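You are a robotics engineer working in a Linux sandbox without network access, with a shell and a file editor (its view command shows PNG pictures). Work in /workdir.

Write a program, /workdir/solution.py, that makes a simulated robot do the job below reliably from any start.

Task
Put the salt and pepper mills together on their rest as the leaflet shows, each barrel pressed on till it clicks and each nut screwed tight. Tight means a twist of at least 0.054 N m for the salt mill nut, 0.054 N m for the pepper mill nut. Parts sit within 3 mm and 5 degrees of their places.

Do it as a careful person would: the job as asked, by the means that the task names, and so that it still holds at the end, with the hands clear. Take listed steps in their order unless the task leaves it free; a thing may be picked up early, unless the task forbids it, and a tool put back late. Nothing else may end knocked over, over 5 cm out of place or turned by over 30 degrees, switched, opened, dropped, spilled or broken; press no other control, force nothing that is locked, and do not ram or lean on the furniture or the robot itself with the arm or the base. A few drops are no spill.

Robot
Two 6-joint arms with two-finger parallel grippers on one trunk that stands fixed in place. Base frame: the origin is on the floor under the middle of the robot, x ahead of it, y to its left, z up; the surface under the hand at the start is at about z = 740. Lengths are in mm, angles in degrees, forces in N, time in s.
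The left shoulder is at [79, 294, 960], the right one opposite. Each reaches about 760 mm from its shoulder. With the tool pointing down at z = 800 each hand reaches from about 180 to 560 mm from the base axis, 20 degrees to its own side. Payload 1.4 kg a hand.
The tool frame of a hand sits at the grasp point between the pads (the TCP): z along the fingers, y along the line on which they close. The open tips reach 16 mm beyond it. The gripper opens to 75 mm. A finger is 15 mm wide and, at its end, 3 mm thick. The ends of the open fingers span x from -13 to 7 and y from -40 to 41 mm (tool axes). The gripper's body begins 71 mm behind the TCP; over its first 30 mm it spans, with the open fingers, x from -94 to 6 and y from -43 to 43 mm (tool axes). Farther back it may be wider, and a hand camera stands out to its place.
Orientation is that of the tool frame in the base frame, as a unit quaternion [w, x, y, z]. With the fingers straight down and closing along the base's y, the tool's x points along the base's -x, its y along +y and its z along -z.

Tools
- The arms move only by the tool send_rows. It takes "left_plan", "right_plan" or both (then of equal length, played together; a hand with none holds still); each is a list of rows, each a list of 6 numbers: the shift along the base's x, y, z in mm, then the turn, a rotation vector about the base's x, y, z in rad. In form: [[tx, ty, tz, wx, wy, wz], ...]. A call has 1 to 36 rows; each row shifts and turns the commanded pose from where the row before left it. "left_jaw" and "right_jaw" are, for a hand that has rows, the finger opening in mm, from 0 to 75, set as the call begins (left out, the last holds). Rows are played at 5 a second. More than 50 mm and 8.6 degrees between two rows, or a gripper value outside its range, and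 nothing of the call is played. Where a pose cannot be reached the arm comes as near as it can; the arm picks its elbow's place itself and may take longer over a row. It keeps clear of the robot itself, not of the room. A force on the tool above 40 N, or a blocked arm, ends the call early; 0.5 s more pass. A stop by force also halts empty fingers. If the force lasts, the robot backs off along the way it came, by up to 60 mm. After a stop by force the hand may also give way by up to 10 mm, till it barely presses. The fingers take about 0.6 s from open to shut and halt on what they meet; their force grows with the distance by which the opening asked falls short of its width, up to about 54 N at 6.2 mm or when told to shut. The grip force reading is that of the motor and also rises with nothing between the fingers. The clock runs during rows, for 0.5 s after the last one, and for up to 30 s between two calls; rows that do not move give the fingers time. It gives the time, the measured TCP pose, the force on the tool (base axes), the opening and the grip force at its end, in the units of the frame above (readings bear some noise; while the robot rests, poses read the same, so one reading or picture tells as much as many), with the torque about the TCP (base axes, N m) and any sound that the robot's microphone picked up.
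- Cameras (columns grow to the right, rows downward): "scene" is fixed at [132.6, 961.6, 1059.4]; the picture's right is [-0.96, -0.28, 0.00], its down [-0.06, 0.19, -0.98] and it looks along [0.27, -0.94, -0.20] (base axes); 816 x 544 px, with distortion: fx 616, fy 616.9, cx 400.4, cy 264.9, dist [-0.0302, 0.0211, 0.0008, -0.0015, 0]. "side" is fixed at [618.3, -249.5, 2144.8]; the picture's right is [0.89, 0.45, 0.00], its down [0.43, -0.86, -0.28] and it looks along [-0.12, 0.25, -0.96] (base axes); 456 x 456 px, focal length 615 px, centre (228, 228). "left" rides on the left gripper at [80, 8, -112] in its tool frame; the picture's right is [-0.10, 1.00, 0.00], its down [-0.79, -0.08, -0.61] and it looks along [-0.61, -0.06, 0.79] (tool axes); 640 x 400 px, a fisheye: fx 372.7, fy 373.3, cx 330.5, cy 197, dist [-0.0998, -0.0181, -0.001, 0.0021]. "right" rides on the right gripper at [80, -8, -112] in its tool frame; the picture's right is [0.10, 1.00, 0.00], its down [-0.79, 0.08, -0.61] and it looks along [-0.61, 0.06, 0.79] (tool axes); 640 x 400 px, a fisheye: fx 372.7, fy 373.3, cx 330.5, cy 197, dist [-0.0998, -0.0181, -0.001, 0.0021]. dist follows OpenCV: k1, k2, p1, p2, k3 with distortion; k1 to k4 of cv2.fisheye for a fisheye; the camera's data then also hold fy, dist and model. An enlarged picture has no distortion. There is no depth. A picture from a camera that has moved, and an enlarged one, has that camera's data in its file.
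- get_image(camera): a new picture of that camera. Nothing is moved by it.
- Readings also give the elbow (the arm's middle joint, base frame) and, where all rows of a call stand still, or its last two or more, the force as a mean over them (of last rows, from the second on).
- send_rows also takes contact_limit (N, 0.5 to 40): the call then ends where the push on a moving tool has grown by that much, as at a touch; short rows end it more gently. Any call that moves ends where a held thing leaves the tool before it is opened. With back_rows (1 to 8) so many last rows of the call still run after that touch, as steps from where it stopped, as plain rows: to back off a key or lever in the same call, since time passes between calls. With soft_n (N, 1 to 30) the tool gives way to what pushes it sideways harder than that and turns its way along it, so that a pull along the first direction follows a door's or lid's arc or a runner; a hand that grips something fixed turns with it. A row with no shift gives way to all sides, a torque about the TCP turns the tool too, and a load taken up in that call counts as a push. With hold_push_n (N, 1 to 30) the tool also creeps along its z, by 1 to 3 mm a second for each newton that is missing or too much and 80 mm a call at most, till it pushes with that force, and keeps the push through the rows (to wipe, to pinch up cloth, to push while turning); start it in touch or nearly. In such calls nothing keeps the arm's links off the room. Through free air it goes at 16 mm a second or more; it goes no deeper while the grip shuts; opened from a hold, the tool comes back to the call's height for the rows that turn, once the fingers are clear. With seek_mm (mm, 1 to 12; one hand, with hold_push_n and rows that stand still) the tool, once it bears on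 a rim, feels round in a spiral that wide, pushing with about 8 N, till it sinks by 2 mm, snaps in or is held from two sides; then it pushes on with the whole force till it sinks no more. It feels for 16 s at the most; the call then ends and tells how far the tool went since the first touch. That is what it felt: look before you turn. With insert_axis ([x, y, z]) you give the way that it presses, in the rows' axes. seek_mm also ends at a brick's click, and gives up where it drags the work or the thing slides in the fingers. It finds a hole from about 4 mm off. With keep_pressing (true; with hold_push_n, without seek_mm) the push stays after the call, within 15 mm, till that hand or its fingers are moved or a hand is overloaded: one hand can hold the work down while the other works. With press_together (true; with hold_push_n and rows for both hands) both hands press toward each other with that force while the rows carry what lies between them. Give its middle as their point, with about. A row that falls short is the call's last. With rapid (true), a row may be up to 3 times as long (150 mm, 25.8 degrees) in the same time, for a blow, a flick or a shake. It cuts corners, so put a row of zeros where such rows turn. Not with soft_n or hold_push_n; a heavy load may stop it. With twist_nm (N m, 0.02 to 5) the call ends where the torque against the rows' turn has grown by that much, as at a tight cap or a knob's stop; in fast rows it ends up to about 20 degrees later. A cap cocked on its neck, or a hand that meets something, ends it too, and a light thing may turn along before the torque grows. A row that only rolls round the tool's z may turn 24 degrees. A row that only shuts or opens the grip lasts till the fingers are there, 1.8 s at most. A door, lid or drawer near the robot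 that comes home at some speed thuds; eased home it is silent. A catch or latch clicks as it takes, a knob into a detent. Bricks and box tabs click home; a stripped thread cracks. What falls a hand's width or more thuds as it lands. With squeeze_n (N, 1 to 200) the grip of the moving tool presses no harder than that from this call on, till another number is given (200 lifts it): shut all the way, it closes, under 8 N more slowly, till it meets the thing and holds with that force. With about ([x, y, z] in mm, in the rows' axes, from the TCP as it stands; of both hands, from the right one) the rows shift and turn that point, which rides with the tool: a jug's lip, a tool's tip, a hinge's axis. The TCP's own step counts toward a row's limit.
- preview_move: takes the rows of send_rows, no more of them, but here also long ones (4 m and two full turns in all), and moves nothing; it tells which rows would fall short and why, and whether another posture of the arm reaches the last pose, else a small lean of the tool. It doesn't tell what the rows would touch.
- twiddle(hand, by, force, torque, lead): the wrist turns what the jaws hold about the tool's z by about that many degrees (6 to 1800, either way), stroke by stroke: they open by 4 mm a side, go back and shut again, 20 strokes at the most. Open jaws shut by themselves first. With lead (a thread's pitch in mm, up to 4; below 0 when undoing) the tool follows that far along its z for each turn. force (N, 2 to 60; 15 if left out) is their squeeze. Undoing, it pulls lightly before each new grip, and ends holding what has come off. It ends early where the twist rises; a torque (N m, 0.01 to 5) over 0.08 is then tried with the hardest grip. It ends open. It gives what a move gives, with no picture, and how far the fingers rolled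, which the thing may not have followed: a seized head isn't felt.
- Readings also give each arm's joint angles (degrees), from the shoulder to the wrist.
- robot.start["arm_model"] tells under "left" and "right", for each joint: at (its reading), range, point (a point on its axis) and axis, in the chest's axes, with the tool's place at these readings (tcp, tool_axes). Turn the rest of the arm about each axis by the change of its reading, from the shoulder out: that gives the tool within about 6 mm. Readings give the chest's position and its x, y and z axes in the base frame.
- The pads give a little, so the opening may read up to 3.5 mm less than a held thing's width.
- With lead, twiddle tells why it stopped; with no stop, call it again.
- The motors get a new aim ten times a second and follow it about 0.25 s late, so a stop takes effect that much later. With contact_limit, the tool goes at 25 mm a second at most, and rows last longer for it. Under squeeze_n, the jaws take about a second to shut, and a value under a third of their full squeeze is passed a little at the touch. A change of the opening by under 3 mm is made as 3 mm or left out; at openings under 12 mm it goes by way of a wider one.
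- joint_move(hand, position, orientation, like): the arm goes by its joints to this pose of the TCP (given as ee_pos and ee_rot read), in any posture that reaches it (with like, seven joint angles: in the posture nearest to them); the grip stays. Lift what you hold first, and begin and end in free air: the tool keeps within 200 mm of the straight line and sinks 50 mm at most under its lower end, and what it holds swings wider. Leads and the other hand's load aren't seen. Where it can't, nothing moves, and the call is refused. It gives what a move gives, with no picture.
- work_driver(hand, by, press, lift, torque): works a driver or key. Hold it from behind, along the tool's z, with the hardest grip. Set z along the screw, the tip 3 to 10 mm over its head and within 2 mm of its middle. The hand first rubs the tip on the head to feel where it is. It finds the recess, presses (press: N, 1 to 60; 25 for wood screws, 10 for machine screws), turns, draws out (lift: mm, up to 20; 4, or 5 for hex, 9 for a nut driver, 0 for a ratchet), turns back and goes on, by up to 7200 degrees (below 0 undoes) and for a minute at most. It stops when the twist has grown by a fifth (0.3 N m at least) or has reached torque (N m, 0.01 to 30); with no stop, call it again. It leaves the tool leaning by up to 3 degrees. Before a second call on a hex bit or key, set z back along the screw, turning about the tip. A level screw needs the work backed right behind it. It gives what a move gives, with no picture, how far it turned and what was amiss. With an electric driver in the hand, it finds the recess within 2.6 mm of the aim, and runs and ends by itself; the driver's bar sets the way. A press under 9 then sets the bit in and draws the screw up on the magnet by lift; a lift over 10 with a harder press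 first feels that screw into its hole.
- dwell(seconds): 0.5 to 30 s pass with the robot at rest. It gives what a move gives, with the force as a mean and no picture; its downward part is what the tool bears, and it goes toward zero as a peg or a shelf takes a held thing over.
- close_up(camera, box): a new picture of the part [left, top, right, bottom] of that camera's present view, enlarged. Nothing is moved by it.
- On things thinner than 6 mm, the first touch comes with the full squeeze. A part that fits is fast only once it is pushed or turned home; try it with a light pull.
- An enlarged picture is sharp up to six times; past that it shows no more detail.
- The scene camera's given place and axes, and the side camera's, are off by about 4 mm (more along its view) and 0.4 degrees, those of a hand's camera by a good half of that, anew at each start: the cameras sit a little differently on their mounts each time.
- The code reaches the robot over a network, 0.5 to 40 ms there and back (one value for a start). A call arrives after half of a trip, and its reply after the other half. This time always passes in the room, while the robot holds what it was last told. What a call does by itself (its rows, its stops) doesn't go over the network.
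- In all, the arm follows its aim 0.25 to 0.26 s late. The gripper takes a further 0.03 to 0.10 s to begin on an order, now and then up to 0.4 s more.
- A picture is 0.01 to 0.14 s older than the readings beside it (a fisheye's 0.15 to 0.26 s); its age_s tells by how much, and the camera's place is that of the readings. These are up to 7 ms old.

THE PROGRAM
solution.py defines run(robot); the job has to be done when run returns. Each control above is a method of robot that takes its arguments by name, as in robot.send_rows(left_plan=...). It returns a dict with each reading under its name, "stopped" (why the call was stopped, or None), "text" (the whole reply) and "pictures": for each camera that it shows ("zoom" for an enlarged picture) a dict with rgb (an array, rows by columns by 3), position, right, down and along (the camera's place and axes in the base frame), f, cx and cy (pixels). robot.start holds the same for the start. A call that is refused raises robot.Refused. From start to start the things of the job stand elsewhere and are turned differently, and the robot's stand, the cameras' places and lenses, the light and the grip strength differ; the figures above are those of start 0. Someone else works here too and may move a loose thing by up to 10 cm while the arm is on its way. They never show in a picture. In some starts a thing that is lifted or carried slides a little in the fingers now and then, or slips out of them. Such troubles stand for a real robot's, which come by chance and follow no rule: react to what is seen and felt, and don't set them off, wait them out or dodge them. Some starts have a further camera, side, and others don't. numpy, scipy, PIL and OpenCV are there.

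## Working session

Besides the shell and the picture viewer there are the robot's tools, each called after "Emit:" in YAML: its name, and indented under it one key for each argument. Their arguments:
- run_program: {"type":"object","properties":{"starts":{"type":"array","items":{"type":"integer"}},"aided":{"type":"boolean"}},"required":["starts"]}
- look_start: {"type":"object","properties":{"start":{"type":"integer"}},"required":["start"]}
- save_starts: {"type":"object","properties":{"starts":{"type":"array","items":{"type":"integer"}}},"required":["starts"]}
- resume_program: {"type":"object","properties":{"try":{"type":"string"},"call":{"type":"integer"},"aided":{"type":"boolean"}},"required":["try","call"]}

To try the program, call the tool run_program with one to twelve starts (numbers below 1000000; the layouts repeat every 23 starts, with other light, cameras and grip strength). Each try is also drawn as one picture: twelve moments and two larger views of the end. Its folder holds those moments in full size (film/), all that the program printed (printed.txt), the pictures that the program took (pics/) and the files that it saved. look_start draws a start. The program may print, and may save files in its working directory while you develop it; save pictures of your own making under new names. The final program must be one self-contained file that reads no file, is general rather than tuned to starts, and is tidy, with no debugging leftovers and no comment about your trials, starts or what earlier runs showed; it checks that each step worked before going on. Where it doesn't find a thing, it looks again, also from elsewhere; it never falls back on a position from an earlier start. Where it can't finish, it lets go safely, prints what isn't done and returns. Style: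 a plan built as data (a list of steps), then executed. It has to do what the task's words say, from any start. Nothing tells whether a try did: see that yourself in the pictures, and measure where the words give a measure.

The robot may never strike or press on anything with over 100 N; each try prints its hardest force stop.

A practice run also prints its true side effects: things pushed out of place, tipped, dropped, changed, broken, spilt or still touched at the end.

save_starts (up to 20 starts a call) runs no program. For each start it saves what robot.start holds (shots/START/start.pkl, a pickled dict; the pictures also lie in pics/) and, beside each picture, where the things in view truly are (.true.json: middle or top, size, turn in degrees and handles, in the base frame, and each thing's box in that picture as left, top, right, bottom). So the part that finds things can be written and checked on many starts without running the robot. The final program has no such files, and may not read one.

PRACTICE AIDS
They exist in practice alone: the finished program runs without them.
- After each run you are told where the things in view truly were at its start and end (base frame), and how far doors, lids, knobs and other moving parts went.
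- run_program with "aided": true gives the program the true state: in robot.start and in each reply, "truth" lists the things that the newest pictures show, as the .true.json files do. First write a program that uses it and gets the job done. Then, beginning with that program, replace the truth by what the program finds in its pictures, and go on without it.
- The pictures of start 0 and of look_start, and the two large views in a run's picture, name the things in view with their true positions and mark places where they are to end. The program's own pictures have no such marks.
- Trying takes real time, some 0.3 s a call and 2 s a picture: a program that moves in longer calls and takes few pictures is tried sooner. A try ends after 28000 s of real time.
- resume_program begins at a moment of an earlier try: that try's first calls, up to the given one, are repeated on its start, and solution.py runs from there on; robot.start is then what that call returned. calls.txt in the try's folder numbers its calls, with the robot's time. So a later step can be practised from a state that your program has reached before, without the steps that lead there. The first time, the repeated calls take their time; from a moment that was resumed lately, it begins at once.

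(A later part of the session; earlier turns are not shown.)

```bash
cd /workdir; python3 - <<'E'
import json,glob,pickle,numpy as np
for i in range(0,34):
    s=pickle.load(open(f'shots/{i}/start.pkl','rb'))
    T={}
    for f in glob.glob(f'shots/{i}/pics/*.true.json'):
        for t in json.load(open(f))['things']:
            T[(t['name'],tuple(t['centre']))]=t
    sh=lambda n:''.join(w[0] for w in n.split()[:-1])+n.split()[-1][:3]
    print(i,list(s['pictures']),'L',s['left_ee_pos'],'R',s['right_ee_pos'],'cam',s['pictures']['scene']['position'], s['chest position'])
    print('   ',len(T),' '.join(f"{sh(k[0])}({int(k[1][0])},{int(k[1][1])}" + (f",{int(k[1][2])},y{int(t['yaw'])}" if 'rest' in k[0] or 'barrel' in k[0] else '')+(f",T{t['tilt']}" if t['tilt'] and 'barrel' not in k[0] else '')+')' for k,t in sorted(T.items())))
E
```

```text
0 ['scene', 'right', 'left', 'side'] L [336.8, 206.2, 961.0] R [304.4, -136.4, 960.5] cam [ 132.6  961.6 1059.4] [-0.2, 0.1, 959.9]
    16 gcol(600,79) gcol(751,-186) mres(354,15,750,y-165) pbrin(722,-90) pmbar(457,-206,766,y-91) pmfoo(566,411) pmhea(248,246) pmsha(589,-93) sbrin(470,184) smbar(510,293,766,y-31) smfoo(583,-258) smhea(519,86) smnut(377,-98) smsha(590,-157) ssle(567,-7) ssle(620,149)
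1 ['scene', 'right', 'left', 'side'] L [341.1, 200.9, 959.9] R [281.9, -430.6, 991.2] cam [ 284.1  908.8 1259.7] [-0.0, -0.0, 960.0]
    16 gcol(422,429) gcol(434,-140) mres(537,13,750,y-90) pbrin(300,14) pmbar(617,-223,766,y110) pmfoo(358,263) pmhea(452,184) pmsha(685,-30) sbrin(495,266) smbar(671,353,766,y42) smfoo(354,-88) smhea(569,255) smnut(752,-172) smsha(694,-93) ssle(399,72) ssle(451,105)
2 ['scene', 'right', 'left', 'side'] L [299.0, 142.5, 1013.7] R [315.7, -108.6, 959.5] cam [ 188.1  878.1 1062.5] [-0.0, -0.1, 960.1]
    16 gcol(373,-240) gcol(625,317) mres(486,69,750,y-95) pbrin(369,-337) pmbar(655,-283,766,y-20) pmfoo(334,210) pmhea(548,350) pmsha(547,-97) sbrin(406,298) smbar(537,277,766,y-1) smfoo(608,194) smhea(355,-30) smnut(484,-282) smsha(580,-152) ssle(458,-217) ssle(645,-40)
3 ['scene', 'right', 'left', 'side'] L [259.6, 462.8, 1017.0] R [300.0, -146.0, 960.7] cam [  83.7  878.7 1066.3] [0.0, 0.0, 960.0]
    16 gcol(613,353) gcol(684,-183) mres(408,-46,750,y9) pbrin(492,-235) pmbar(464,-322,766,y138) pmfoo(599,217) pmhea(424,330) pmsha(572,-129) sbrin(324,206) smbar(576,108,766,y-16) smfoo(645,-23) smhea(437,127) smnut(559,-36) smsha(566,-192) ssle(390,58) ssle(490,209)
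4 ['scene', 'right', 'left', 'side'] L [308.9, 125.5, 960.1] R [308.0, -125.9, 959.1] cam [ 305.   750.9 1264.3] [0.1, -0.1, 960.0]
    16 gcol(515,89) gcol(678,-252) mres(480,-70,750,y-90) pbrin(310,-109) pmbar(598,-206,766,y-102) pmfoo(545,171) pmhea(442,198) pmsha(559,-271) sbrin(627,162) smbar(627,44,766,y136) smfoo(415,-300) smhea(381,87) smnut(428,-411) smsha(542,-333) ssle(366,-32) ssle(406,-199)
5 ['scene', 'right', 'left', 'side'] L [344.9, 247.5, 992.4] R [321.7, -90.4, 959.4] cam [ 285.4  931.5 1156.2] [0.2, 0.0, 959.9]
    16 gcol(343,396) gcol(448,-297) mres(477,87,750,y-90) pbrin(339,92) pmbar(733,-145,766,y38) pmfoo(554,414) pmhea(615,95) pmsha(588,-37) sbrin(459,308) smbar(545,307,766,y101) smfoo(459,-149) smhea(365,201) smnut(390,-202) smsha(591,-101) ssle(336,41) ssle(592,-205)
6 ['scene', 'right', 'left', 'side'] L [301.1, 144.0, 1025.6] R [307.4, -127.6, 1001.9] cam [ 124.8  793.3 1098.1] [-0.0, -0.2, 960.0]
    16 gcol(385,-301) gcol(546,277) mres(472,24,750,y-91) pbrin(469,-377) pmbar(637,-294,766,y-2) pmfoo(575,191) pmhea(597,76) pmsha(667,-104) sbrin(558,351) smbar(345,109,766,y83) smfoo(302,-31) smhea(266,243) smnut(597,-10) smsha(635,-159) ssle(407,-177) ssle(561,-132)
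7 ['scene', 'right', 'left', 'side'] L [290.2, 417.3, 959.3] R [281.5, -178.9, 1024.1] cam [  31.6  903.7 1076.4] [-0.1, 0.0, 960.0]
    16 gcol(388,-193) gcol(502,195) mres(480,-20,750,y-90) pbrin(305,-211) pmbar(629,-362,766,y70) pmfoo(461,307) pmhea(516,-207) pmsha(618,-42) sbrin(211,159) smbar(423,172,766,y93) smfoo(369,-370) smhea(352,36) smnut(381,-136) smsha(637,-103) ssle(271,228) ssle(653,67)
8 ['scene', 'right', 'left', 'side'] L [287.6, 272.0, 1027.5] R [267.0, -62.0, 960.7] cam [  98.5  957.4 1205. ] [0.1, 0.0, 960.1]
    16 gcol(420,209) gcol(704,-217) mres(473,35,750,y-90) pbrin(332,129) pmbar(519,-179,766,y127) pmfoo(301,452) pmhea(600,218) pmsha(630,-65) sbrin(498,337) smbar(607,346,766,y7) smfoo(271,-26) smhea(414,293) smnut(348,-179) smsha(651,-125) ssle(549,147) ssle(579,87)
9 ['scene', 'right', 'left', 'side'] L [321.8, 228.5, 1005.3] R [317.8, -99.5, 960.5] cam [ 152.5  957.9 1091. ] [-0.0, 0.0, 960.0]
    16 gcol(405,-197) gcol(429,279) mres(562,134,750,y-8) pbrin(344,-14) pmbar(432,-276,766,y179) pmfoo(340,233) pmhea(621,258) pmsha(531,-18) sbrin(410,203) smbar(525,370,766,y42) smfoo(273,-94) smhea(396,99) smnut(679,-7) smsha(544,-81) ssle(384,354) ssle(659,-140)
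10 ['scene', 'right', 'left', 'side'] L [314.8, 113.8, 960.7] R [239.3, -486.7, 1007.9] cam [1018.8 -716.7 1293.6] [-0.2, -0.1, 960.0]
    16 gcol(608,72) gcol(726,-389) mres(337,-176,750,y26) pbrin(617,-99) pmbar(523,-149,766,y128) pmfoo(433,-21) pmhea(561,156) pmsha(589,-356) sbrin(518,41) smbar(384,211,766,y-132) smfoo(463,-462) smhea(338,-19) smnut(379,-345) smsha(560,-413) ssle(487,-309) ssle(597,-526)
11 ['scene', 'right', 'left', 'side'] L [352.5, 225.9, 960.8] R [276.3, -445.6, 959.2] cam [ 322.8  856.3 1178.1] [-0.1, -0.2, 960.0]
    16 gcol(406,-2) gcol(456,-83) mres(519,86,750,y90) pbrin(510,-193) pmbar(634,-301,766,y158) pmfoo(457,284) pmhea(478,377) pmsha(593,-100) sbrin(622,79) smbar(568,306,766,y89) smfoo(498,-369) smhea(367,201) smnut(422,-213) smsha(598,-164) ssle(431,119) ssle(732,-212)
12 ['scene', 'right', 'left', 'side'] L [304.8, 135.9, 960.9] R [305.2, -134.8, 982.0] cam [ 136.4 1214.9 1137.4] [0.0, 0.1, 959.9]
    16 gcol(412,-248) gcol(442,132) mres(445,5,750,y7) pbrin(714,-152) pmbar(640,-371,766,y25) pmfoo(454,307) pmhea(302,249) pmsha(619,-9) sbrin(558,364) smbar(572,252,766,y-27) smfoo(336,-126) smhea(590,140) smnut(434,-92) smsha(627,-73) ssle(332,186) ssle(488,217)
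13 ['scene', 'right', 'left', 'side'] L [279.9, 436.1, 958.3] R [298.5, -149.6, 987.4] cam [ 746.7  835.1 1216.5] [0.0, -0.0, 960.0]
    16 gcol(374,-92) gcol(471,250) mres(490,-82,750,y-91) pbrin(473,-457) pmbar(622,-124,766,y-163) pmfoo(269,170) pmhea(604,-25) pmsha(556,-262) sbrin(576,279) smbar(574,173,766,y99) smfoo(371,-242) smhea(376,34) smnut(435,-353) smsha(530,-320) ssle(462,144) ssle(525,101)
14 ['scene', 'right', 'left', 'side'] L [262.9, 464.9, 959.7] R [262.9, -463.2, 959.8] cam [1093.5 -510.7 1288. ] [0.0, 0.0, 960.0]
    16 gcol(419,385) gcol(505,-133) mres(431,34,750,y-16) pbrin(346,-289) pmbar(450,-276,766,y1) pmfoo(348,251) pmhea(627,96) pmsha(617,-64) sbrin(575,196) smbar(601,308,766,y104) smfoo(380,-117) smhea(475,217) smnut(549,-393) smsha(596,-125) ssle(489,-215) ssle(577,29)
15 ['scene', 'right', 'left', 'side'] L [261.9, 296.2, 992.8] R [303.0, -384.6, 956.9] cam [  32.   969.1 1093.1] [0.0, 0.2, 960.0]
    16 gcol(542,-180) gcol(622,156) mres(480,130,750,y-90) pbrin(235,-71) pmbar(514,-47,766,y-151) pmfoo(333,184) pmhea(280,401) pmsha(644,-3) sbrin(396,362) smbar(505,300,766,y-69) smfoo(398,-78) smhea(331,87) smnut(359,-187) smsha(625,-64) ssle(507,390) ssle(575,232)
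16 ['scene', 'right', 'left', 'side'] L [263.8, 72.5, 992.0] R [343.2, -194.7, 959.7] cam [  52.4  688.1 1133.6] [-0.1, -0.0, 959.9]
    16 gcol(398,-530) gcol(517,99) mres(506,-163,750,y-83) pbrin(457,19) pmbar(457,-423,766,y106) pmfoo(272,75) pmhea(584,-13) pmsha(556,-323) sbrin(357,225) smbar(634,-175,766,y-120) smfoo(270,-263) smhea(622,89) smnut(319,-205) smsha(560,-387) ssle(381,-168) ssle(617,-301)
17 ['scene', 'right', 'left', 'side'] L [274.0, 189.1, 1016.1] R [274.5, -445.2, 957.5] cam [ 327.1  874.8 1064. ] [0.0, -0.1, 960.1]
    16 gcol(349,-189) gcol(574,369) mres(483,16,750,y-84) pbrin(642,-35) pmbar(484,-332,766,y93) pmfoo(361,369) pmhea(584,202) pmsha(638,-120) sbrin(585,100) smbar(594,292,766,y-13) smfoo(540,-203) smhea(466,360) smnut(419,-184) smsha(633,-184) ssle(371,-58) ssle(475,177)
18 ['scene', 'right', 'left', 'side'] L [294.7, 155.4, 1017.3] R [318.4, -98.2, 960.7] cam [  67.8  780.1 1223.3] [0.0, -0.1, 960.0]
    16 gcol(281,71) gcol(400,-300) mres(378,-35,750,y4) pbrin(395,-196) pmbar(602,-278,766,y111) pmfoo(456,288) pmhea(615,202) pmsha(551,14) sbrin(545,164) smbar(575,314,766,y158) smfoo(519,-146) smhea(351,258) smnut(582,-148) smsha(562,-49) ssle(353,80) ssle(628,-123)
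19 ['scene', 'right', 'left', 'side'] L [323.1, 222.7, 996.0] R [276.7, -439.7, 998.9] cam [  85.5  761.3 1242. ] [0.0, 0.1, 960.0]
    16 gcol(502,-13) gcol(566,-330) mres(535,144,750,y-89) pbrin(318,-67) pmbar(756,-187,766,y78) pmfoo(533,352) pmhea(298,20) pmsha(497,-93) sbrin(369,223) smbar(350,317,766,y5) smfoo(309,-157) smhea(645,93) smnut(366,5) smsha(476,-153) ssle(304,138) ssle(623,23)
20 ['scene', 'right', 'left', 'side'] L [287.0, 170.8, 994.4] R [308.8, -125.0, 960.9] cam [ 152.9  920.6 1304.4] [0.1, 0.2, 960.0]
    16 gcol(384,-186) gcol(628,351) mres(423,15,750,y-157) pbrin(459,-279) pmbar(629,-113,766,y173) pmfoo(281,338) pmhea(610,243) pmsha(608,49) sbrin(272,224) smbar(499,392,766,y-7) smfoo(623,131) smhea(358,210) smnut(379,-104) smsha(608,-15) ssle(375,283) ssle(538,159)
21 ['scene', 'right', 'left', 'side'] L [306.1, 131.7, 960.3] R [262.9, -460.8, 957.7] cam [  64.1  845.4 1150.5] [-0.2, 0.1, 960.1]
    16 gcol(343,-51) gcol(622,50) mres(483,10,750,y-86) pbrin(471,-170) pmbar(565,-296,766,y-158) pmfoo(385,288) pmhea(309,204) pmsha(631,-105) sbrin(470,410) smbar(503,218,766,y-59) smfoo(344,112) smhea(353,-136) smnut(683,-241) smsha(658,-163) ssle(379,-265) ssle(579,233)
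22 ['scene', 'right', 'left', 'side'] L [347.4, 185.7, 961.1] R [315.6, -107.2, 960.9] cam [  83.9  822.8 1190. ] [0.1, 0.0, 960.0]
    16 gcol(530,-180) gcol(627,94) mres(457,87,750,y177) pbrin(503,-331) pmbar(495,-60,766,y-148) pmfoo(486,321) pmhea(439,230) pmsha(640,-145) sbrin(694,365) smbar(618,226,766,y-151) smfoo(388,-114) smhea(600,-28) smnut(410,-259) smsha(673,-200) ssle(557,388) ssle(611,39)
23 ['scene', 'right', 'left', 'side'] L [309.2, 125.3, 1000.8] R [274.9, -447.5, 959.5] cam [  86.8  904.  1068.9] [-0.1, -0.1, 960.0]
    16 gcol(600,79) gcol(751,-186) mres(354,15,750,y-165) pbrin(722,-90) pmbar(457,-206,766,y-91) pmfoo(566,411) pmhea(248,246) pmsha(589,-93) sbrin(470,184) smbar(510,293,766,y-31) smfoo(583,-258) smhea(519,86) smnut(377,-98) smsha(590,-157) ssle(567,-7) ssle(620,149)
24 ['scene', 'right', 'left', 'side'] L [315.5, 239.8, 991.7] R [259.7, -86.3, 1003.9] cam [ 272.7  935.7 1243.2] [-0.0, -0.0, 960.1]
    16 gcol(422,429) gcol(434,-140) mres(537,13,750,y-90) pbrin(300,14) pmbar(617,-223,766,y110) pmfoo(358,263) pmhea(452,184) pmsha(685,-30) sbrin(495,266) smbar(671,353,766,y42) smfoo(354,-88) smhea(569,255) smnut(752,-172) smsha(694,-93) ssle(399,72) ssle(451,105)
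25 ['scene', 'right', 'left', 'side'] L [256.1, 473.3, 992.7] R [309.2, -124.3, 959.4] cam [ 132.7  956.8 1058.6] [-0.0, 0.1, 960.0]
    16 gcol(373,-240) gcol(625,317) mres(486,69,750,y-95) pbrin(369,-337) pmbar(655,-283,766,y-20) pmfoo(334,210) pmhea(548,350) pmsha(547,-97) sbrin(406,298) smbar(537,277,766,y-1) smfoo(608,194) smhea(355,-30) smnut(484,-282) smsha(580,-152) ssle(458,-217) ssle(645,-40)
26 ['scene', 'right', 'left', 'side'] L [261.0, 465.2, 958.3] R [314.4, -109.4, 991.1] cam [ 791.4  781.  1254.5] [0.0, -0.0, 959.9]
    16 gcol(613,353) gcol(684,-183) mres(408,-46,750,y9) pbrin(492,-235) pmbar(464,-322,766,y138) pmfoo(599,217) pmhea(424,330) pmsha(572,-129) sbrin(324,206) smbar(576,108,766,y-16) smfoo(645,-23) smhea(437,127) smnut(559,-36) smsha(566,-192) ssle(390,58) ssle(490,209)
27 ['scene', 'right', 'left', 'side'] L [350.4, 184.4, 960.8] R [301.6, -141.8, 1003.0] cam [ 110.1  766.1 1073. ] [0.1, 0.1, 959.9]
    16 gcol(515,89) gcol(678,-252) mres(480,-70,750,y-90) pbrin(310,-109) pmbar(598,-206,766,y-102) pmfoo(545,171) pmhea(442,198) pmsha(559,-271) sbrin(627,162) smbar(627,44,766,y136) smfoo(415,-300) smhea(381,87) smnut(428,-411) smsha(542,-333) ssle(366,-32) ssle(406,-199)
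28 ['scene', 'right', 'left', 'side'] L [282.8, 179.7, 1005.0] R [290.1, -417.9, 956.8] cam [ -61.4  750.1 1260.8] [0.1, -0.0, 960.0]
    16 gcol(343,396) gcol(448,-297) mres(477,87,750,y-90) pbrin(339,92) pmbar(733,-145,766,y38) pmfoo(554,414) pmhea(615,95) pmsha(588,-37) sbrin(459,308) smbar(545,307,766,y101) smfoo(459,-149) smhea(365,201) smnut(390,-202) smsha(591,-101) ssle(336,41) ssle(592,-205)
29 ['scene', 'right', 'left', 'side'] L [313.9, 114.4, 960.4] R [304.3, -136.9, 1018.4] cam [  28.   721.4 1185.4] [0.1, -0.0, 959.9]
    16 gcol(385,-301) gcol(546,277) mres(472,24,750,y-91) pbrin(469,-377) pmbar(637,-294,766,y-2) pmfoo(575,191) pmhea(597,76) pmsha(667,-104) sbrin(558,351) smbar(345,109,766,y83) smfoo(302,-31) smhea(266,243) smnut(597,-10) smsha(635,-159) ssle(407,-177) ssle(561,-132)
30 ['scene', 'right', 'left', 'side'] L [290.3, 417.3, 997.6] R [322.8, -226.6, 996.5] cam [ 228.3  944.4 1084.1] [-0.3, -0.1, 960.1]
    16 gcol(388,-193) gcol(502,195) mres(480,-20,750,y-90) pbrin(305,-211) pmbar(629,-362,766,y70) pmfoo(461,307) pmhea(516,-207) pmsha(618,-42) sbrin(211,159) smbar(423,172,766,y93) smfoo(369,-370) smhea(352,36) smnut(381,-136) smsha(637,-103) ssle(271,228) ssle(653,67)
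31 ['scene', 'right', 'left', 'side'] L [354.9, 259.1, 960.0] R [268.5, -54.6, 1004.1] cam [  82.9  947.9 1215.2] [-0.0, 0.0, 959.9]
    16 gcol(420,209) gcol(704,-217) mres(473,35,750,y-90) pbrin(332,129) pmbar(519,-179,766,y127) pmfoo(301,452) pmhea(600,218) pmsha(630,-65) sbrin(498,337) smbar(607,346,766,y7) smfoo(271,-26) smhea(414,293) smnut(348,-179) smsha(651,-125) ssle(549,147) ssle(579,87)
32 ['scene', 'right', 'left', 'side'] L [330.8, 217.6, 960.5] R [313.9, -111.3, 960.4] cam [  57.   900.6 1187. ] [0.1, 0.1, 959.9]
    16 gcol(405,-197) gcol(429,279) mres(562,134,750,y-8) pbrin(344,-14) pmbar(432,-276,766,y179) pmfoo(340,233) pmhea(621,258) pmsha(531,-18) sbrin(410,203) smbar(525,370,766,y42) smfoo(273,-94) smhea(396,99) smnut(679,-7) smsha(544,-81) ssle(384,354) ssle(659,-140)
33 ['scene', 'right', 'left', 'side'] L [267.4, 54.6, 983.3] R [239.8, -488.8, 960.1] cam [ 238.6  713.2 1194.1] [-0.0, -0.1, 960.0]
    16 gcol(608,72) gcol(726,-389) mres(337,-176,750,y26) pbrin(617,-99) pmbar(523,-149,766,y128) pmfoo(433,-21) pmhea(561,156) pmsha(589,-356) sbrin(518,41) smbar(384,211,766,y-132) smfoo(463,-462) smhea(338,-19) smnut(379,-345) smsha(560,-413) ssle(487,-309) ssle(597,-526)
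```

```bash
cd /workdir; cat > solution.py <<'E'
import numpy as np, pickle, sys, os, time
def run(robot):
    t=time.time()
    for b in ([150,70,270,150],[190,110,290,180],[20,260,140,340],[100,210,220,290],[160,180,280,260],[70,330,190,410],[150,270,270,350],[90,150,210,230]):
        r=robot.close_up(camera='scene',box=b)
        print({k:v for k,v in r['pictures']['zoom'].items() if k!='rgb'}, r['pictures']['zoom']['rgb'].shape, time.time()-t)
    print(r.keys())
E
python3 - <<'E'
import pickle
s=pickle.load(open('/workdir/shots/1/start.pkl','rb'))
print(s['arm_model'])
E
```

```text
{'left': {'at': [17.05, 14.92, 0.0, 92.23, 72.81, 90.28, 17.08], 'range': [[-148.0, 173.0], [-88.0, 118.0], [0.0, 0.0], [2.0, 175.0], [-88.0, 88.0], [2.0, 178.0], [-118.0, 118.0]], 'point': [[60.0, 300.0, -40.9], [79.1, 294.1, 0.0], [79.1, 294.1, 0.0], [144.1, 274.2, 255.1], [384.8, 200.4, 240.2], [422.6, 188.8, 166.2], [385.0, 200.5, 130.9]], 'axis': [[0.0, 0.0, -1.0], [0.2932, 0.956, 0.0], [0.0, 0.0, 0.0], [0.2932, 0.956, 0.0], [0.2932, 0.956, 0.0], [0.956, -0.2932, 0.0006], [-0.002, -0.0044, 1.0]], 'slides': [False, False, False, False, False, False, False], 'tcp': [341.2, 201.1, -0.2], 'tool_axes': [[-1.0, -0.0005, -0.002], [-0.0005, 1.0, 0.0044], [0.002, 0.0044, -1.0]]}, 'right': {'at': [-25.7, 5.1, 0.0, 96.76, 77.97, 90.86, -25.56], 'range': [[-148.0, 173.0], [-88.0, 118.0], [0.0, 0.0], [2.0, 175.0], [-88.0, 88.0], [2.0, 178.0], [-118.0, 118.0]], 'point': [[60.0, -300.0, -40.9], [78.0, -308.6, 0.0], [78.0, -308.6, 0.0], [99.2, -318.8, 263.0], [326.3, -428.1, 271.3], [362.1, -445.4, 197.5], [326.4, -428.8, 162.1]], 'axis': [[0.0, 0.0, 1.0], [0.4336, 0.9011, 0.0], [0.0, 0.0, 0.0], [0.4336, 0.9011, 0.0], [0.4336, 0.9011, 0.0], [-0.9011, 0.4336, -0.003], [-0.0038, -0.0149, -0.9999]],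 'slides': [False, False, False, False, False, False, False], 'tcp': [281.9, -430.6, 31.2], 'tool_axes': [[-1.0, 0.0024, 0.0038], [0.0023, 0.9999, -0.0149], [-0.0038, -0.0149, -0.9999]]}}
```

Emit:
run_program:
  starts: [1]

```text
start 1: the program ran to its end; ended at 0 s after 8 calls; force stops 0; side effects: none; picture: runs/004_start1/film.png
truly, at the start (base frame, mm): mill rest middle [537.0, 13.0, 750.0], turned -90.0 degrees; salt mill foot middle [354.0, -88.0, 754.0], turned 96.0 degrees; salt mill shaft middle [694.0, -93.0, 828.0], turned -82.0 degrees; salt burr ring middle [495.0, 266.0, 751.0], turned 22.0 degrees; spacer sleeve middle [399.0, 72.0, 751.0], turned -153.0 degrees; guide collar middle [434.0, -140.0, 749.0], turned 168.0 degrees; salt mill head middle [569.0, 255.0, 758.0], turned 171.0 degrees; pepper mill foot middle [358.0, 263.0, 754.0], turned -64.0 degrees; pepper mill shaft middle [685.0, -30.0, 828.0], turned -57.0 degrees; pepper burr ring middle [300.0, 14.0, 751.0], turned 72.0 degrees; spacer sleeve middle [451.0, 105.0, 751.0], turned -169.0 degrees; guide collar middle [422.0, 429.0, 749.0], turned 180.0 degrees; pepper mill head middle [452.0, 184.0, 758.0], turned 2.0 degrees; salt mill barrel middle [671.0, 353.0, 766.0], turned 42.0 degrees; salt mill nut middle [752.0, -172.0, 749.0], turned -174.0 degrees; pepper mill barrel middle [617.0, -223.0, 766.0], turned 110.0 degrees
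truly, at the end (base frame, mm): mill rest middle [537.0, 13.0, 750.0], turned -90.0 degrees; salt mill foot middle [354.0, -88.0, 754.0], turned 96.0 degrees; salt mill shaft middle [694.0, -93.0, 828.0], turned -82.0 degrees; salt burr ring middle [495.0, 266.0, 751.0], turned 22.0 degrees; spacer sleeve middle [399.0, 72.0, 751.0], turned -153.0 degrees; guide collar middle [434.0, -140.0, 749.0], turned 168.0 degrees; salt mill head middle [569.0, 255.0, 758.0], turned 171.0 degrees; pepper mill foot middle [358.0, 263.0, 754.0], turned -64.0 degrees; pepper mill shaft middle [685.0, -30.0, 828.0], turned -57.0 degrees; pepper burr ring middle [300.0, 14.0, 751.0], turned 72.0 degrees; spacer sleeve middle [451.0, 105.0, 751.0], turned -169.0 degrees; guide collar middle [422.0, 429.0, 749.0], turned 180.0 degrees; pepper mill head middle [452.0, 184.0, 758.0], turned 2.0 degrees; salt mill barrel middle [671.0, 353.0, 766.0], turned 42.0 degrees; salt mill nut middle [752.0, -172.0, 749.0], turned -174.0 degrees; pepper mill barrel middle [617.0, -223.0, 766.0], turned 110.0 degrees
{'position': array([ 284.1,  908.8, 1259.7]), 'right': array([-0.9633, -0.2685,  0.    ]), 'down': array([-0.1255,  0.4503, -0.884 ]), 'along': array([ 0.2374, -0.8516, -0.4675]), 'f': 4238.5, 'cx': 1687.8, 'cy': 1311.7, 'age_s': 0.047} (542, 816, 3) 0.8590402603149414
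{'position': array([ 284.1,  908.8, 1259.7]), 'right': array([-0.9633, -0.2685,  0.    ]), 'down': array([-0.1255,  0.4503, -0.884 ]), 'along': array([ 0.2374, -0.8516, -0.4675]), 'f': 4862.6, 'cx': 1643.2, 'cy': 1194.1, 'age_s': 0.057} (542, 816, 3) 1.4799153804779053
{'position': array([ 284.1,  908.8, 1259.7]), 'right': array([-0.9633, -0.2685,  0.    ]), 'down': array([-0.1255,  0.4503, -0.884 ]), 'along': array([ 0.2374, -0.8516, -0.4675]), 'f': 4255.2, 'cx': 2571.9, 'cy': 35.1, 'age_s': 0.077} (542, 816, 3) 2.0952951908111572
{'position': array([ 284.1,  908.8, 1259.7]), 'right': array([-0.9633, -0.2685,  0.    ]), 'down': array([-0.1255,  0.4503, -0.884 ]), 'along': array([ 0.2374, -0.8516, -0.4675]), 'f': 4266.9, 'cx': 2033.4, 'cy': 372.5, 'age_s': 0.087} (542, 816, 3) 2.7074697017669678
{'position': array([ 284.1,  908.8, 1259.7]), 'right': array([-0.9633, -0.2685,  0.    ]), 'down': array([-0.1255,  0.4503, -0.884 ]), 'along': array([ 0.2374, -0.8516, -0.4675]), 'f': 4273.6, 'cx': 1628.8, 'cy': 574.8, 'age_s': 0.107} (542, 816, 3) 3.3051044940948486
{'position': array([ 284.1,  908.8, 1259.7]), 'right': array([-0.9633, -0.2685,  0.    ]), 'down': array([-0.1255,  0.4503, -0.884 ]), 'along': array([ 0.2374, -0.8516, -0.4675]), 'f': 4258.1, 'cx': 2233.9, 'cy': -438.1, 'age_s': 0.05} (542, 816, 3) 3.921139717102051
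{'position': array([ 284.1,  908.8, 1259.7]), 'right': array([-0.9633, -0.2685,  0.    ]), 'down': array([-0.1255,  0.4503, -0.884 ]), 'along': array([ 0.2374, -0.8516, -0.4675]), 'f': 4281.5, 'cx': 1698.8, 'cy': -34.3, 'age_s': 0.07} (542, 816, 3) 4.602795839309692
{'position': array([ 284.1,  908.8, 1259.7]), 'right': array([-0.9633, -0.2685,  0.    ]), 'down': array([-0.1255,  0.4503, -0.884 ]), 'along': array([ 0.2374, -0.8516, -0.4675]), 'f': 4256.0, 'cx': 2098.1, 'cy': 776.9, 'age_s': 0.08} (542, 816, 3) 5.202908515930176
dict_keys(['stopped', 'text', '6.73 times; it has an f, cx and cy of its own', 'pictures'])
```

```bash
cd /workdir; cat > mont.py <<'E'
import cv2, numpy as np, sys
def mont(files,out,cols=2,w=816,labels=None):
    ims=[]
    for i,f in enumerate(files):
        im=cv2.imread(f) if isinstance(f,str) else f
        im=cv2.resize(im,(w,int(round(im.shape[0]*w/im.shape[1]))),interpolation=cv2.INTER_AREA)
        cv2.putText(im,str(labels[i]) if labels else (f.split('/')[-1][:-4] if isinstance(f,str) else str(i)),(4,16),0,0.55,(0,255,255),1)
        ims.append(im)
    rows=[]
    for i in range(0,len(ims),cols):
        r=ims[i:i+cols]; h=max(x.shape[0] for x in r)
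        r=[np.pad(x,((0,h-x.shape[0]),(0,0),(0,0))) for x in r]+[np.zeros((h,w,3),np.uint8)]*(cols-len(r))
        rows.append(np.hstack(r))
    cv2.imwrite(out,np.vstack(rows))
if __name__=='__main__':
    mont(sys.argv[3:],'/workdir/pics/m.png',int(sys.argv[1]),int(sys.argv[2]))
E
python3 mont.py 2 760 runs/004_start1/pics/00[1-8]_zoom.png
```

```text
(no output)
```

View /workdir/pics/m.png

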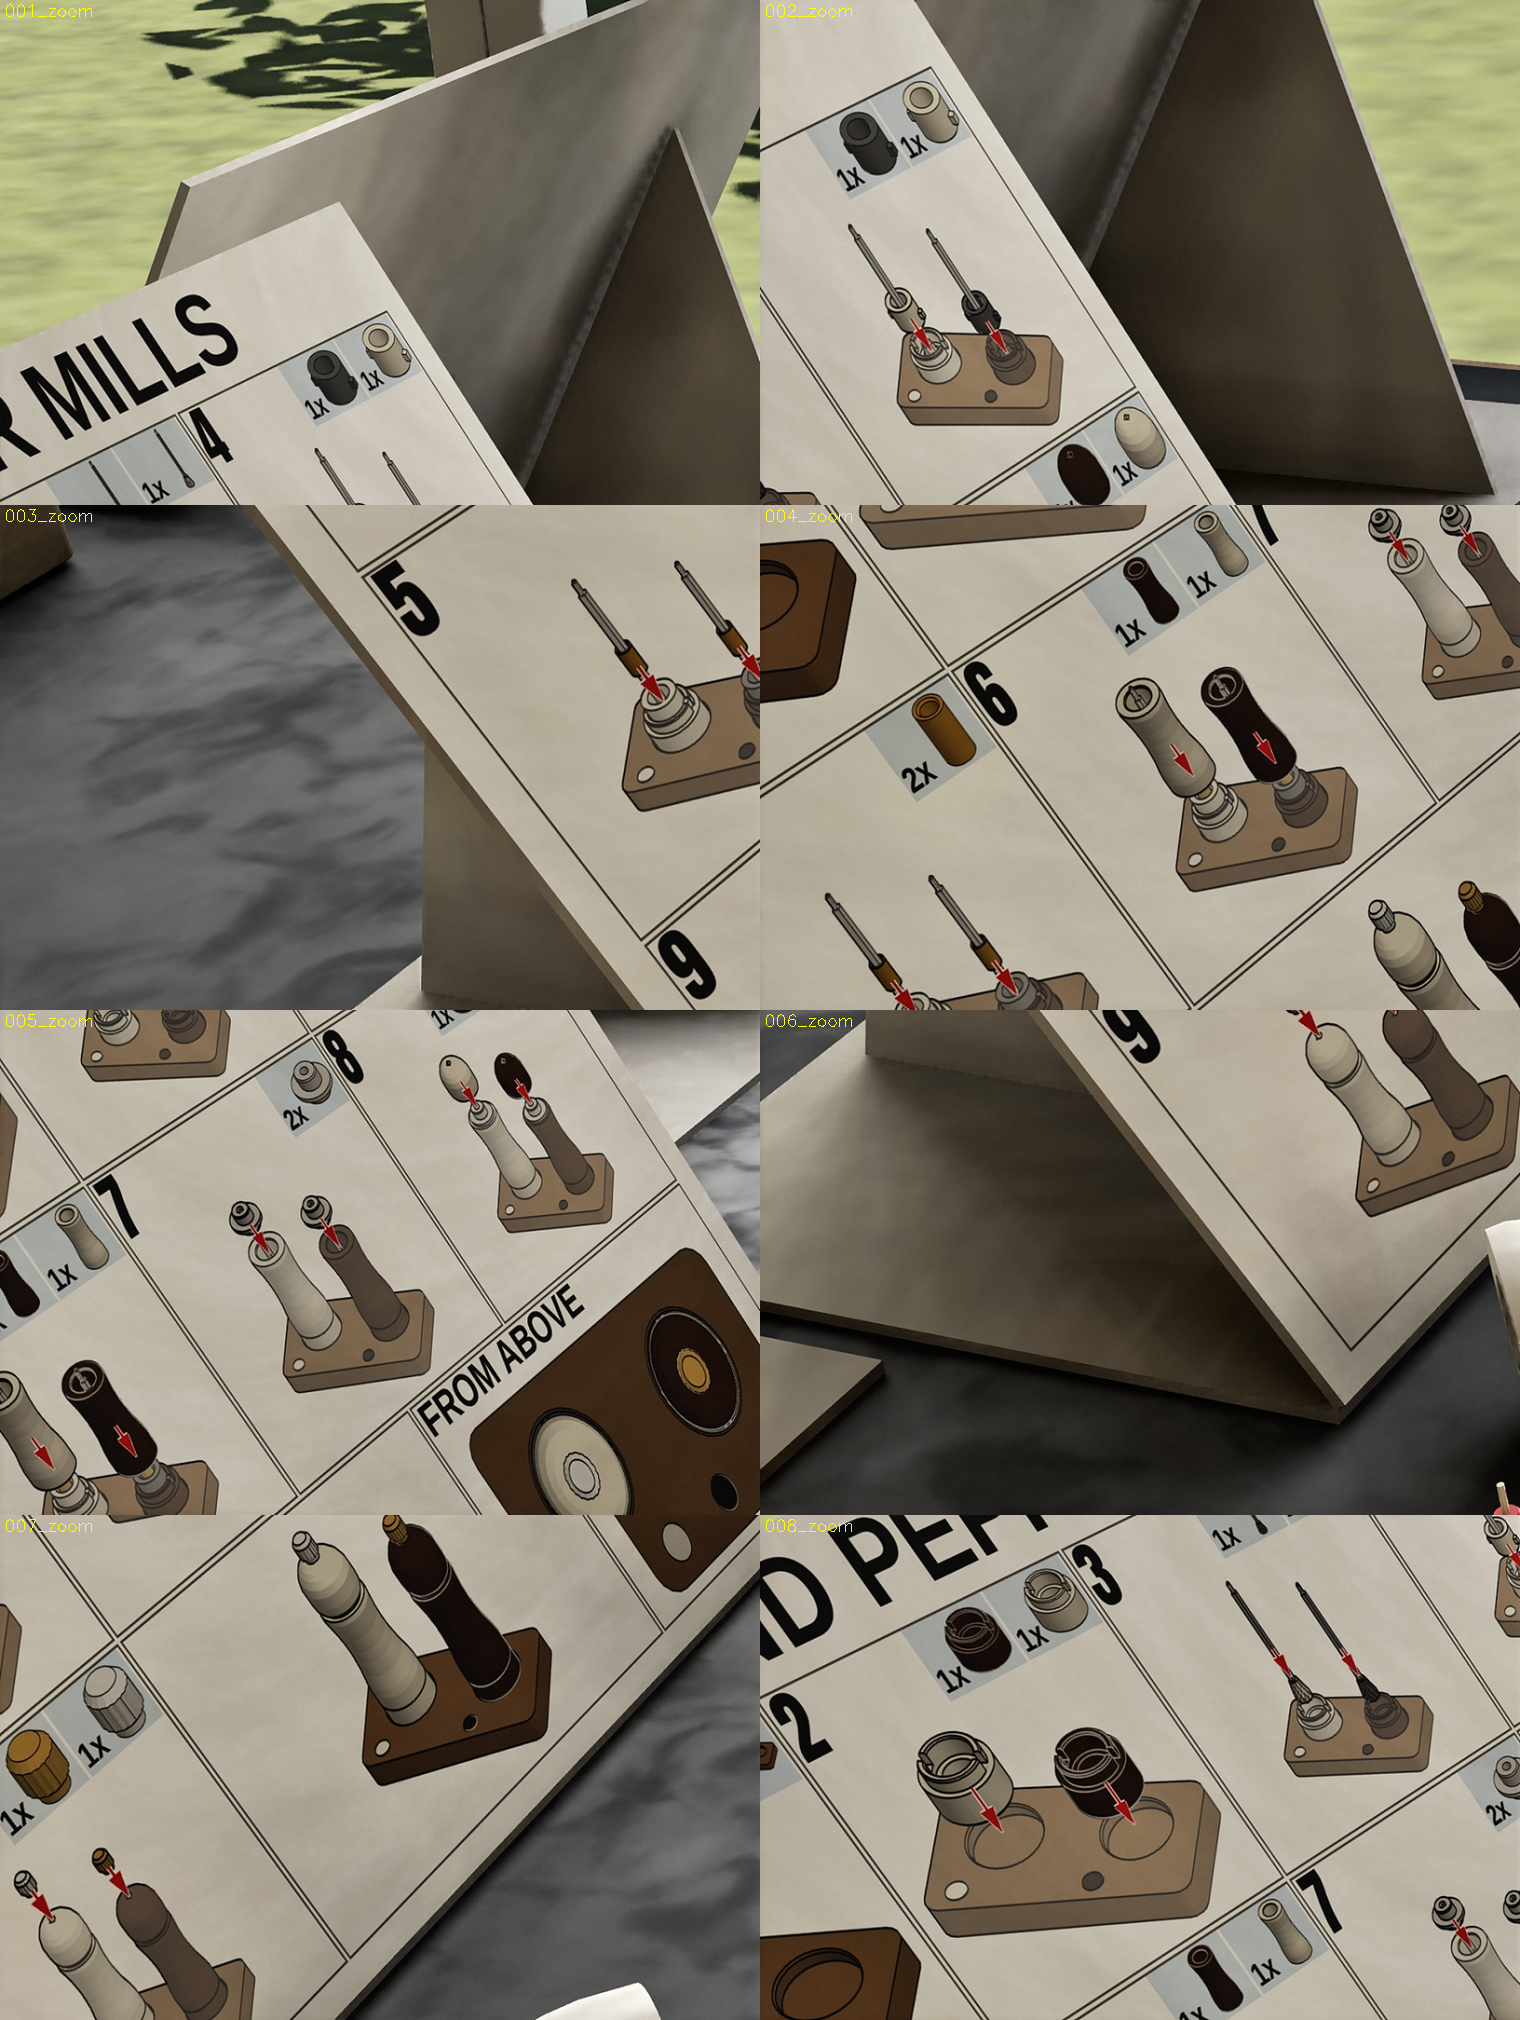

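```bash
cd /workdir; mkdir -p src; cat > fitk.py <<'E'
import pickle, numpy as np
from scipy.spatial.transform import Rotation as Rot
from scipy.optimize import least_squares
def Rx(a): c,s=np.cos(a),np.sin(a); return np.array([[1,0,0],[0,c,-s],[0,s,c]])
def Ry(a): c,s=np.cos(a),np.sin(a); return np.array([[c,0,s],[0,1,0],[-s,0,c]])
def Rz(a): c,s=np.cos(a),np.sin(a); return np.array([[c,-s,0],[s,c,0],[0,0,1]])
def fk(hand,q,p):
    m=1 if hand=='right' else -1
    q=np.radians(q)
    R=Rz(m*q[0]); P=np.array([60,-300*m,960.])+R@[p[0],0,0]
    R=R@Ry(q[1]); P=P+R@[0,0,p[1]]
    R=R@Ry(q[2]); P=P+R@[p[2],0,p[3]]
    R=R@Ry(q[3]); P=P+R@[0,0,p[4]]
    R=R@Rx(m*(q[4]-np.pi/2))@Rz(m*q[5])
    return P+R@[p[5],p[6],p[7]],R
D=[]
for i in range(34):
    s=pickle.load(open(f'shots/{i}/start.pkl','rb'))
    for h in ('left','right'):
        a=s['arm_model'][h]; q=np.delete(a['at'],2)
        D.append((h,q,np.array(a['tcp'])+[0,0,960],np.array(a['tool_axes']).T,np.array(s[h+'_ee_pos']),s['pictures'][h],np.array(a['point'])))
p0=np.array([20,264,-60,245,74,44,0,166.5])
f=lambda p:np.concatenate([fk(h,q,p)[0]-t for h,q,t,R,e,c,pt in D]+[(p-p0)*0.05])
r=least_squares(f,p0); print(r.x,np.abs(r.fun).max())
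print(max(np.abs(fk(h,q,r.x)[1]-R).max() for h,q,t,R,e,c,pt in D))
print(np.abs(np.array([fk(h,q,r.x)[0]-e for h,q,t,R,e,c,pt in D])).max(0))
for hh in ('left','right'):
  A=np.array([np.r_[R.T@(c['position']-t),R.T@c['right'],R.T@c['along'],c['f'],c['cx'],c['cy']] for h,q,t,R,e,c,pt in D if h==hh]); np.set_printoptions(precision=4,suppress=True,linewidth=200); print(A.mean(0)); print(A.std(0))
print(np.mean([np.linalg.norm(pt[3]-pt[1]) for *_,pt in D]),np.mean([np.linalg.norm(pt[4]-pt[3]) for *_,pt in D]),np.mean([R[:,2]@(pt[5]-pt[4]) for h,q,t,R,e,c,pt in D]))
print([D[i][5]['dist'] for i in range(0,12,2)])
E
python3 fitk.py
```

```text
[ 1.99229668e+01  2.64001662e+02 -6.00712482e+01  2.45061477e+02
  7.38558497e+01  4.39967653e+01 -3.35457831e-03  1.66504771e+02] 0.07264698259911029
0.0002209314898573727
[0.25199237 0.27834402 0.29762809]
[  79.3865    7.9026 -112.2858   -0.0973    0.9953    0.0002   -0.6093   -0.0598    0.7907  372.7     330.5     197.    ]
[0.4985 0.5141 0.1109 0.0007 0.0001 0.0008 0.0007 0.0008 0.0005 0.     0.     0.    ]
[  79.7699   -7.7964 -112.8499    0.0976    0.9952    0.0003   -0.6092    0.0595    0.7908  372.7     330.5     197.    ]
[0.8986 0.7303 0.1828 0.0007 0.0001 0.0008 0.0007 0.0008 0.0005 0.     0.     0.    ]
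264.005995985405 252.24346192590224 74.00000088235295
[array([-0.0998, -0.0181, -0.001 ,  0.0021]), array([-0.0998, -0.0181, -0.001 ,  0.0021]), array([-0.0998, -0.0181, -0.001 ,  0.0021]), array([-0.0998, -0.0181, -0.001 ,  0.0021]), array([-0.0998, -0.0181, -0.001 ,  0.0021]), array([-0.0998, -0.0181, -0.001 ,  0.0021])]
```

```bash
cd /workdir; cat > src/k0.py <<'E'
import numpy as np, pickle, time, cv2
from scipy.spatial.transform import Rotation as Rot
np.set_printoptions(precision=2,suppress=True,linewidth=200)
def Rx(a): c,s=np.cos(a),np.sin(a); return np.array([[1,0,0],[0,c,-s],[0,s,c]])
def Ry(a): c,s=np.cos(a),np.sin(a); return np.array([[c,0,s],[0,1,0],[-s,0,c]])
def Rz(a): c,s=np.cos(a),np.sin(a); return np.array([[c,-s,0],[s,c,0],[0,0,1]])
LO=np.radians([-148,-88,2,-88,2,-118]); HI=np.radians([173,118,175,88,178,118])
def fk(hand,q):
    m=1 if hand=='right' else -1
    R=Rz(m*q[0]); P=np.array([60,-300*m,960.])+R@[20,0,0]
    R=R@Ry(q[1]); P=P+R@[0,0,264]
    R=R@Ry(q[2]); P=P+R@[-60,0,245]
    R=R@Ry(q[3]); P=P+R@[0,0,74]
    R=R@Rx(m*(q[4]-np.pi/2))@Rz(m*q[5])
    return P+R@[44,0,166.5],R
def ik(hand,p,R):
    m=1 if hand=='right' else -1
    w=np.asarray(p,float)-R@[44,0,166.5]-[60,-300*m,960.]
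    a=np.arctan2(w[1],w[0]); L=Rz(-a)@R
    b=np.arcsin(np.clip(-L[1,2],-1,1)); ph=np.arctan2(L[0,2],L[2,2])%(2*np.pi); c=np.arctan2(L[1,0],L[1,1])
    r=np.hypot(w[0],w[1])-20-74*np.sin(ph); z=w[2]-74*np.cos(ph)
    l1,l2=264,np.hypot(60,245); off=np.arctan2(60,245)
    k=(r*r+z*z-l1*l1-l2*l2)/(2*l1*l2)
    if abs(k)>1: return None
    e=np.arccos(k); q2=np.arctan2(r,z)-np.arctan2(l2*np.sin(e),l1+l2*np.cos(e)); q3=e+off
    q=np.array([m*a,q2,q3,ph-q2-q3,m*b+np.pi/2,m*c])
    return q if np.all(q>=LO) and np.all(q<=HI) else None
def ori(yaw,pitch):
    return Rz(np.radians(yaw))@Ry(np.radians(180-pitch))
def getq(r,h): return np.radians(np.delete(r[h+'_joint angles'],2))
def getpose(r,h):
    w,x,y,z=r[h+'_ee_rot']; return np.array(r[h+'_ee_pos']),Rot.from_quat([x,y,z,w]).as_matrix()
class Arm:
    def __init__(s,robot,h,log):
        s.robot=robot; s.h=h; s.r=robot.start; s.p,s.R=getpose(robot.start,h); s.log=log
    def rows(s,poses,**kw):
        rows=[]
        for p,R in poses:
            rows.append([float(x) for x in np.r_[p-s.p,Rot.from_matrix(R@s.R.T).as_rotvec()]]); s.p,s.R=np.array(p,float),R
        for i in range(0,len(rows),36):
            s.r=s.robot.send_rows(**{s.h+'_plan':rows[i:i+36]},**kw)
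        s.log.append(dict(h=s.h,cmd=(s.p,s.R),r={k:v for k,v in s.r.items() if k!='pictures'},pics=list(s.r.get('pictures',{}))))
        return s.r
    def goq(s,q,step=30,hold=1,**kw):
        q0=ik(s.h,s.p,s.R)
        fine=[fk(s.h,q0+(q-q0)*t) for t in np.linspace(0,1,21)]
        L=max(max(np.linalg.norm(a[0]-b[0])/step,np.degrees(Rot.from_matrix(a[1]@b[1].T).magnitude())/(step/5)) for a,b in zip(fine,fine[1:]))*20
        n=max(1,int(np.ceil(L)))
        return s.rows([fk(s.h,q0+(q-q0)*t) for t in list(np.linspace(0,1,n+1)[1:])+[1]*hold],**kw)
    def go(s,p,R,**kw):
        q=ik(s.h,p,R); assert q is not None,(p,R)
        return s.goq(q,**kw)
    def line(s,p,R=None,step=30,hold=1,**kw):
        R=s.R if R is None else R; p=np.array(p,float)
        rv=Rot.from_matrix(R@s.R.T).as_rotvec(); n=max(1,int(np.ceil(max(np.linalg.norm(p-s.p)/step,np.degrees(np.linalg.norm(rv))/(step/5)))))
        return s.rows([(s.p+(p-s.p)*t,Rot.from_rotvec(rv*t).as_matrix()@s.R) for t in list(np.linspace(0,1,n+1)[1:])+[1]*hold],**kw)
    def show(s,tag=''):
        p,R=getpose(s.r,s.h); qc=ik(s.h,s.p,s.R)
        print(tag,s.r['clock'],'err',p-s.p,'dq',np.degrees(getq(s.r,s.h)-qc) if qc is not None else None,'F',s.r[s.h+'_force'],s.r[s.h+'_moment'],s.r['stopped'] or '')
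E
cat > e1.py <<'E'
def run(robot):
    log=[]; A=Arm(robot,'right',log); t=time.time()
    r=A.line(A.p+[0,0,0]); print(r['text'],r.keys(),list(r['pictures']),time.time()-t); A.show()
    r=A.go([450,-150,900],ori(20,30)); A.show('go'); print(time.time()-t)
    for k in range(3): A.line(A.p,hold=3); A.show('hold')
    for ax in range(3):
        for sg,n in ((1,7),(-1,12)):
            for k in range(n):
                d=np.zeros(3); d[ax]=sg*1.5; A.line(A.p+d); A.show(f'ax{ax}{sg:+d}')
    print(time.time()-t)
    pickle.dump(log,open('log.pkl','wb'))
E
cat src/k0.py e1.py > solution.py
```

```text
(no output)
```

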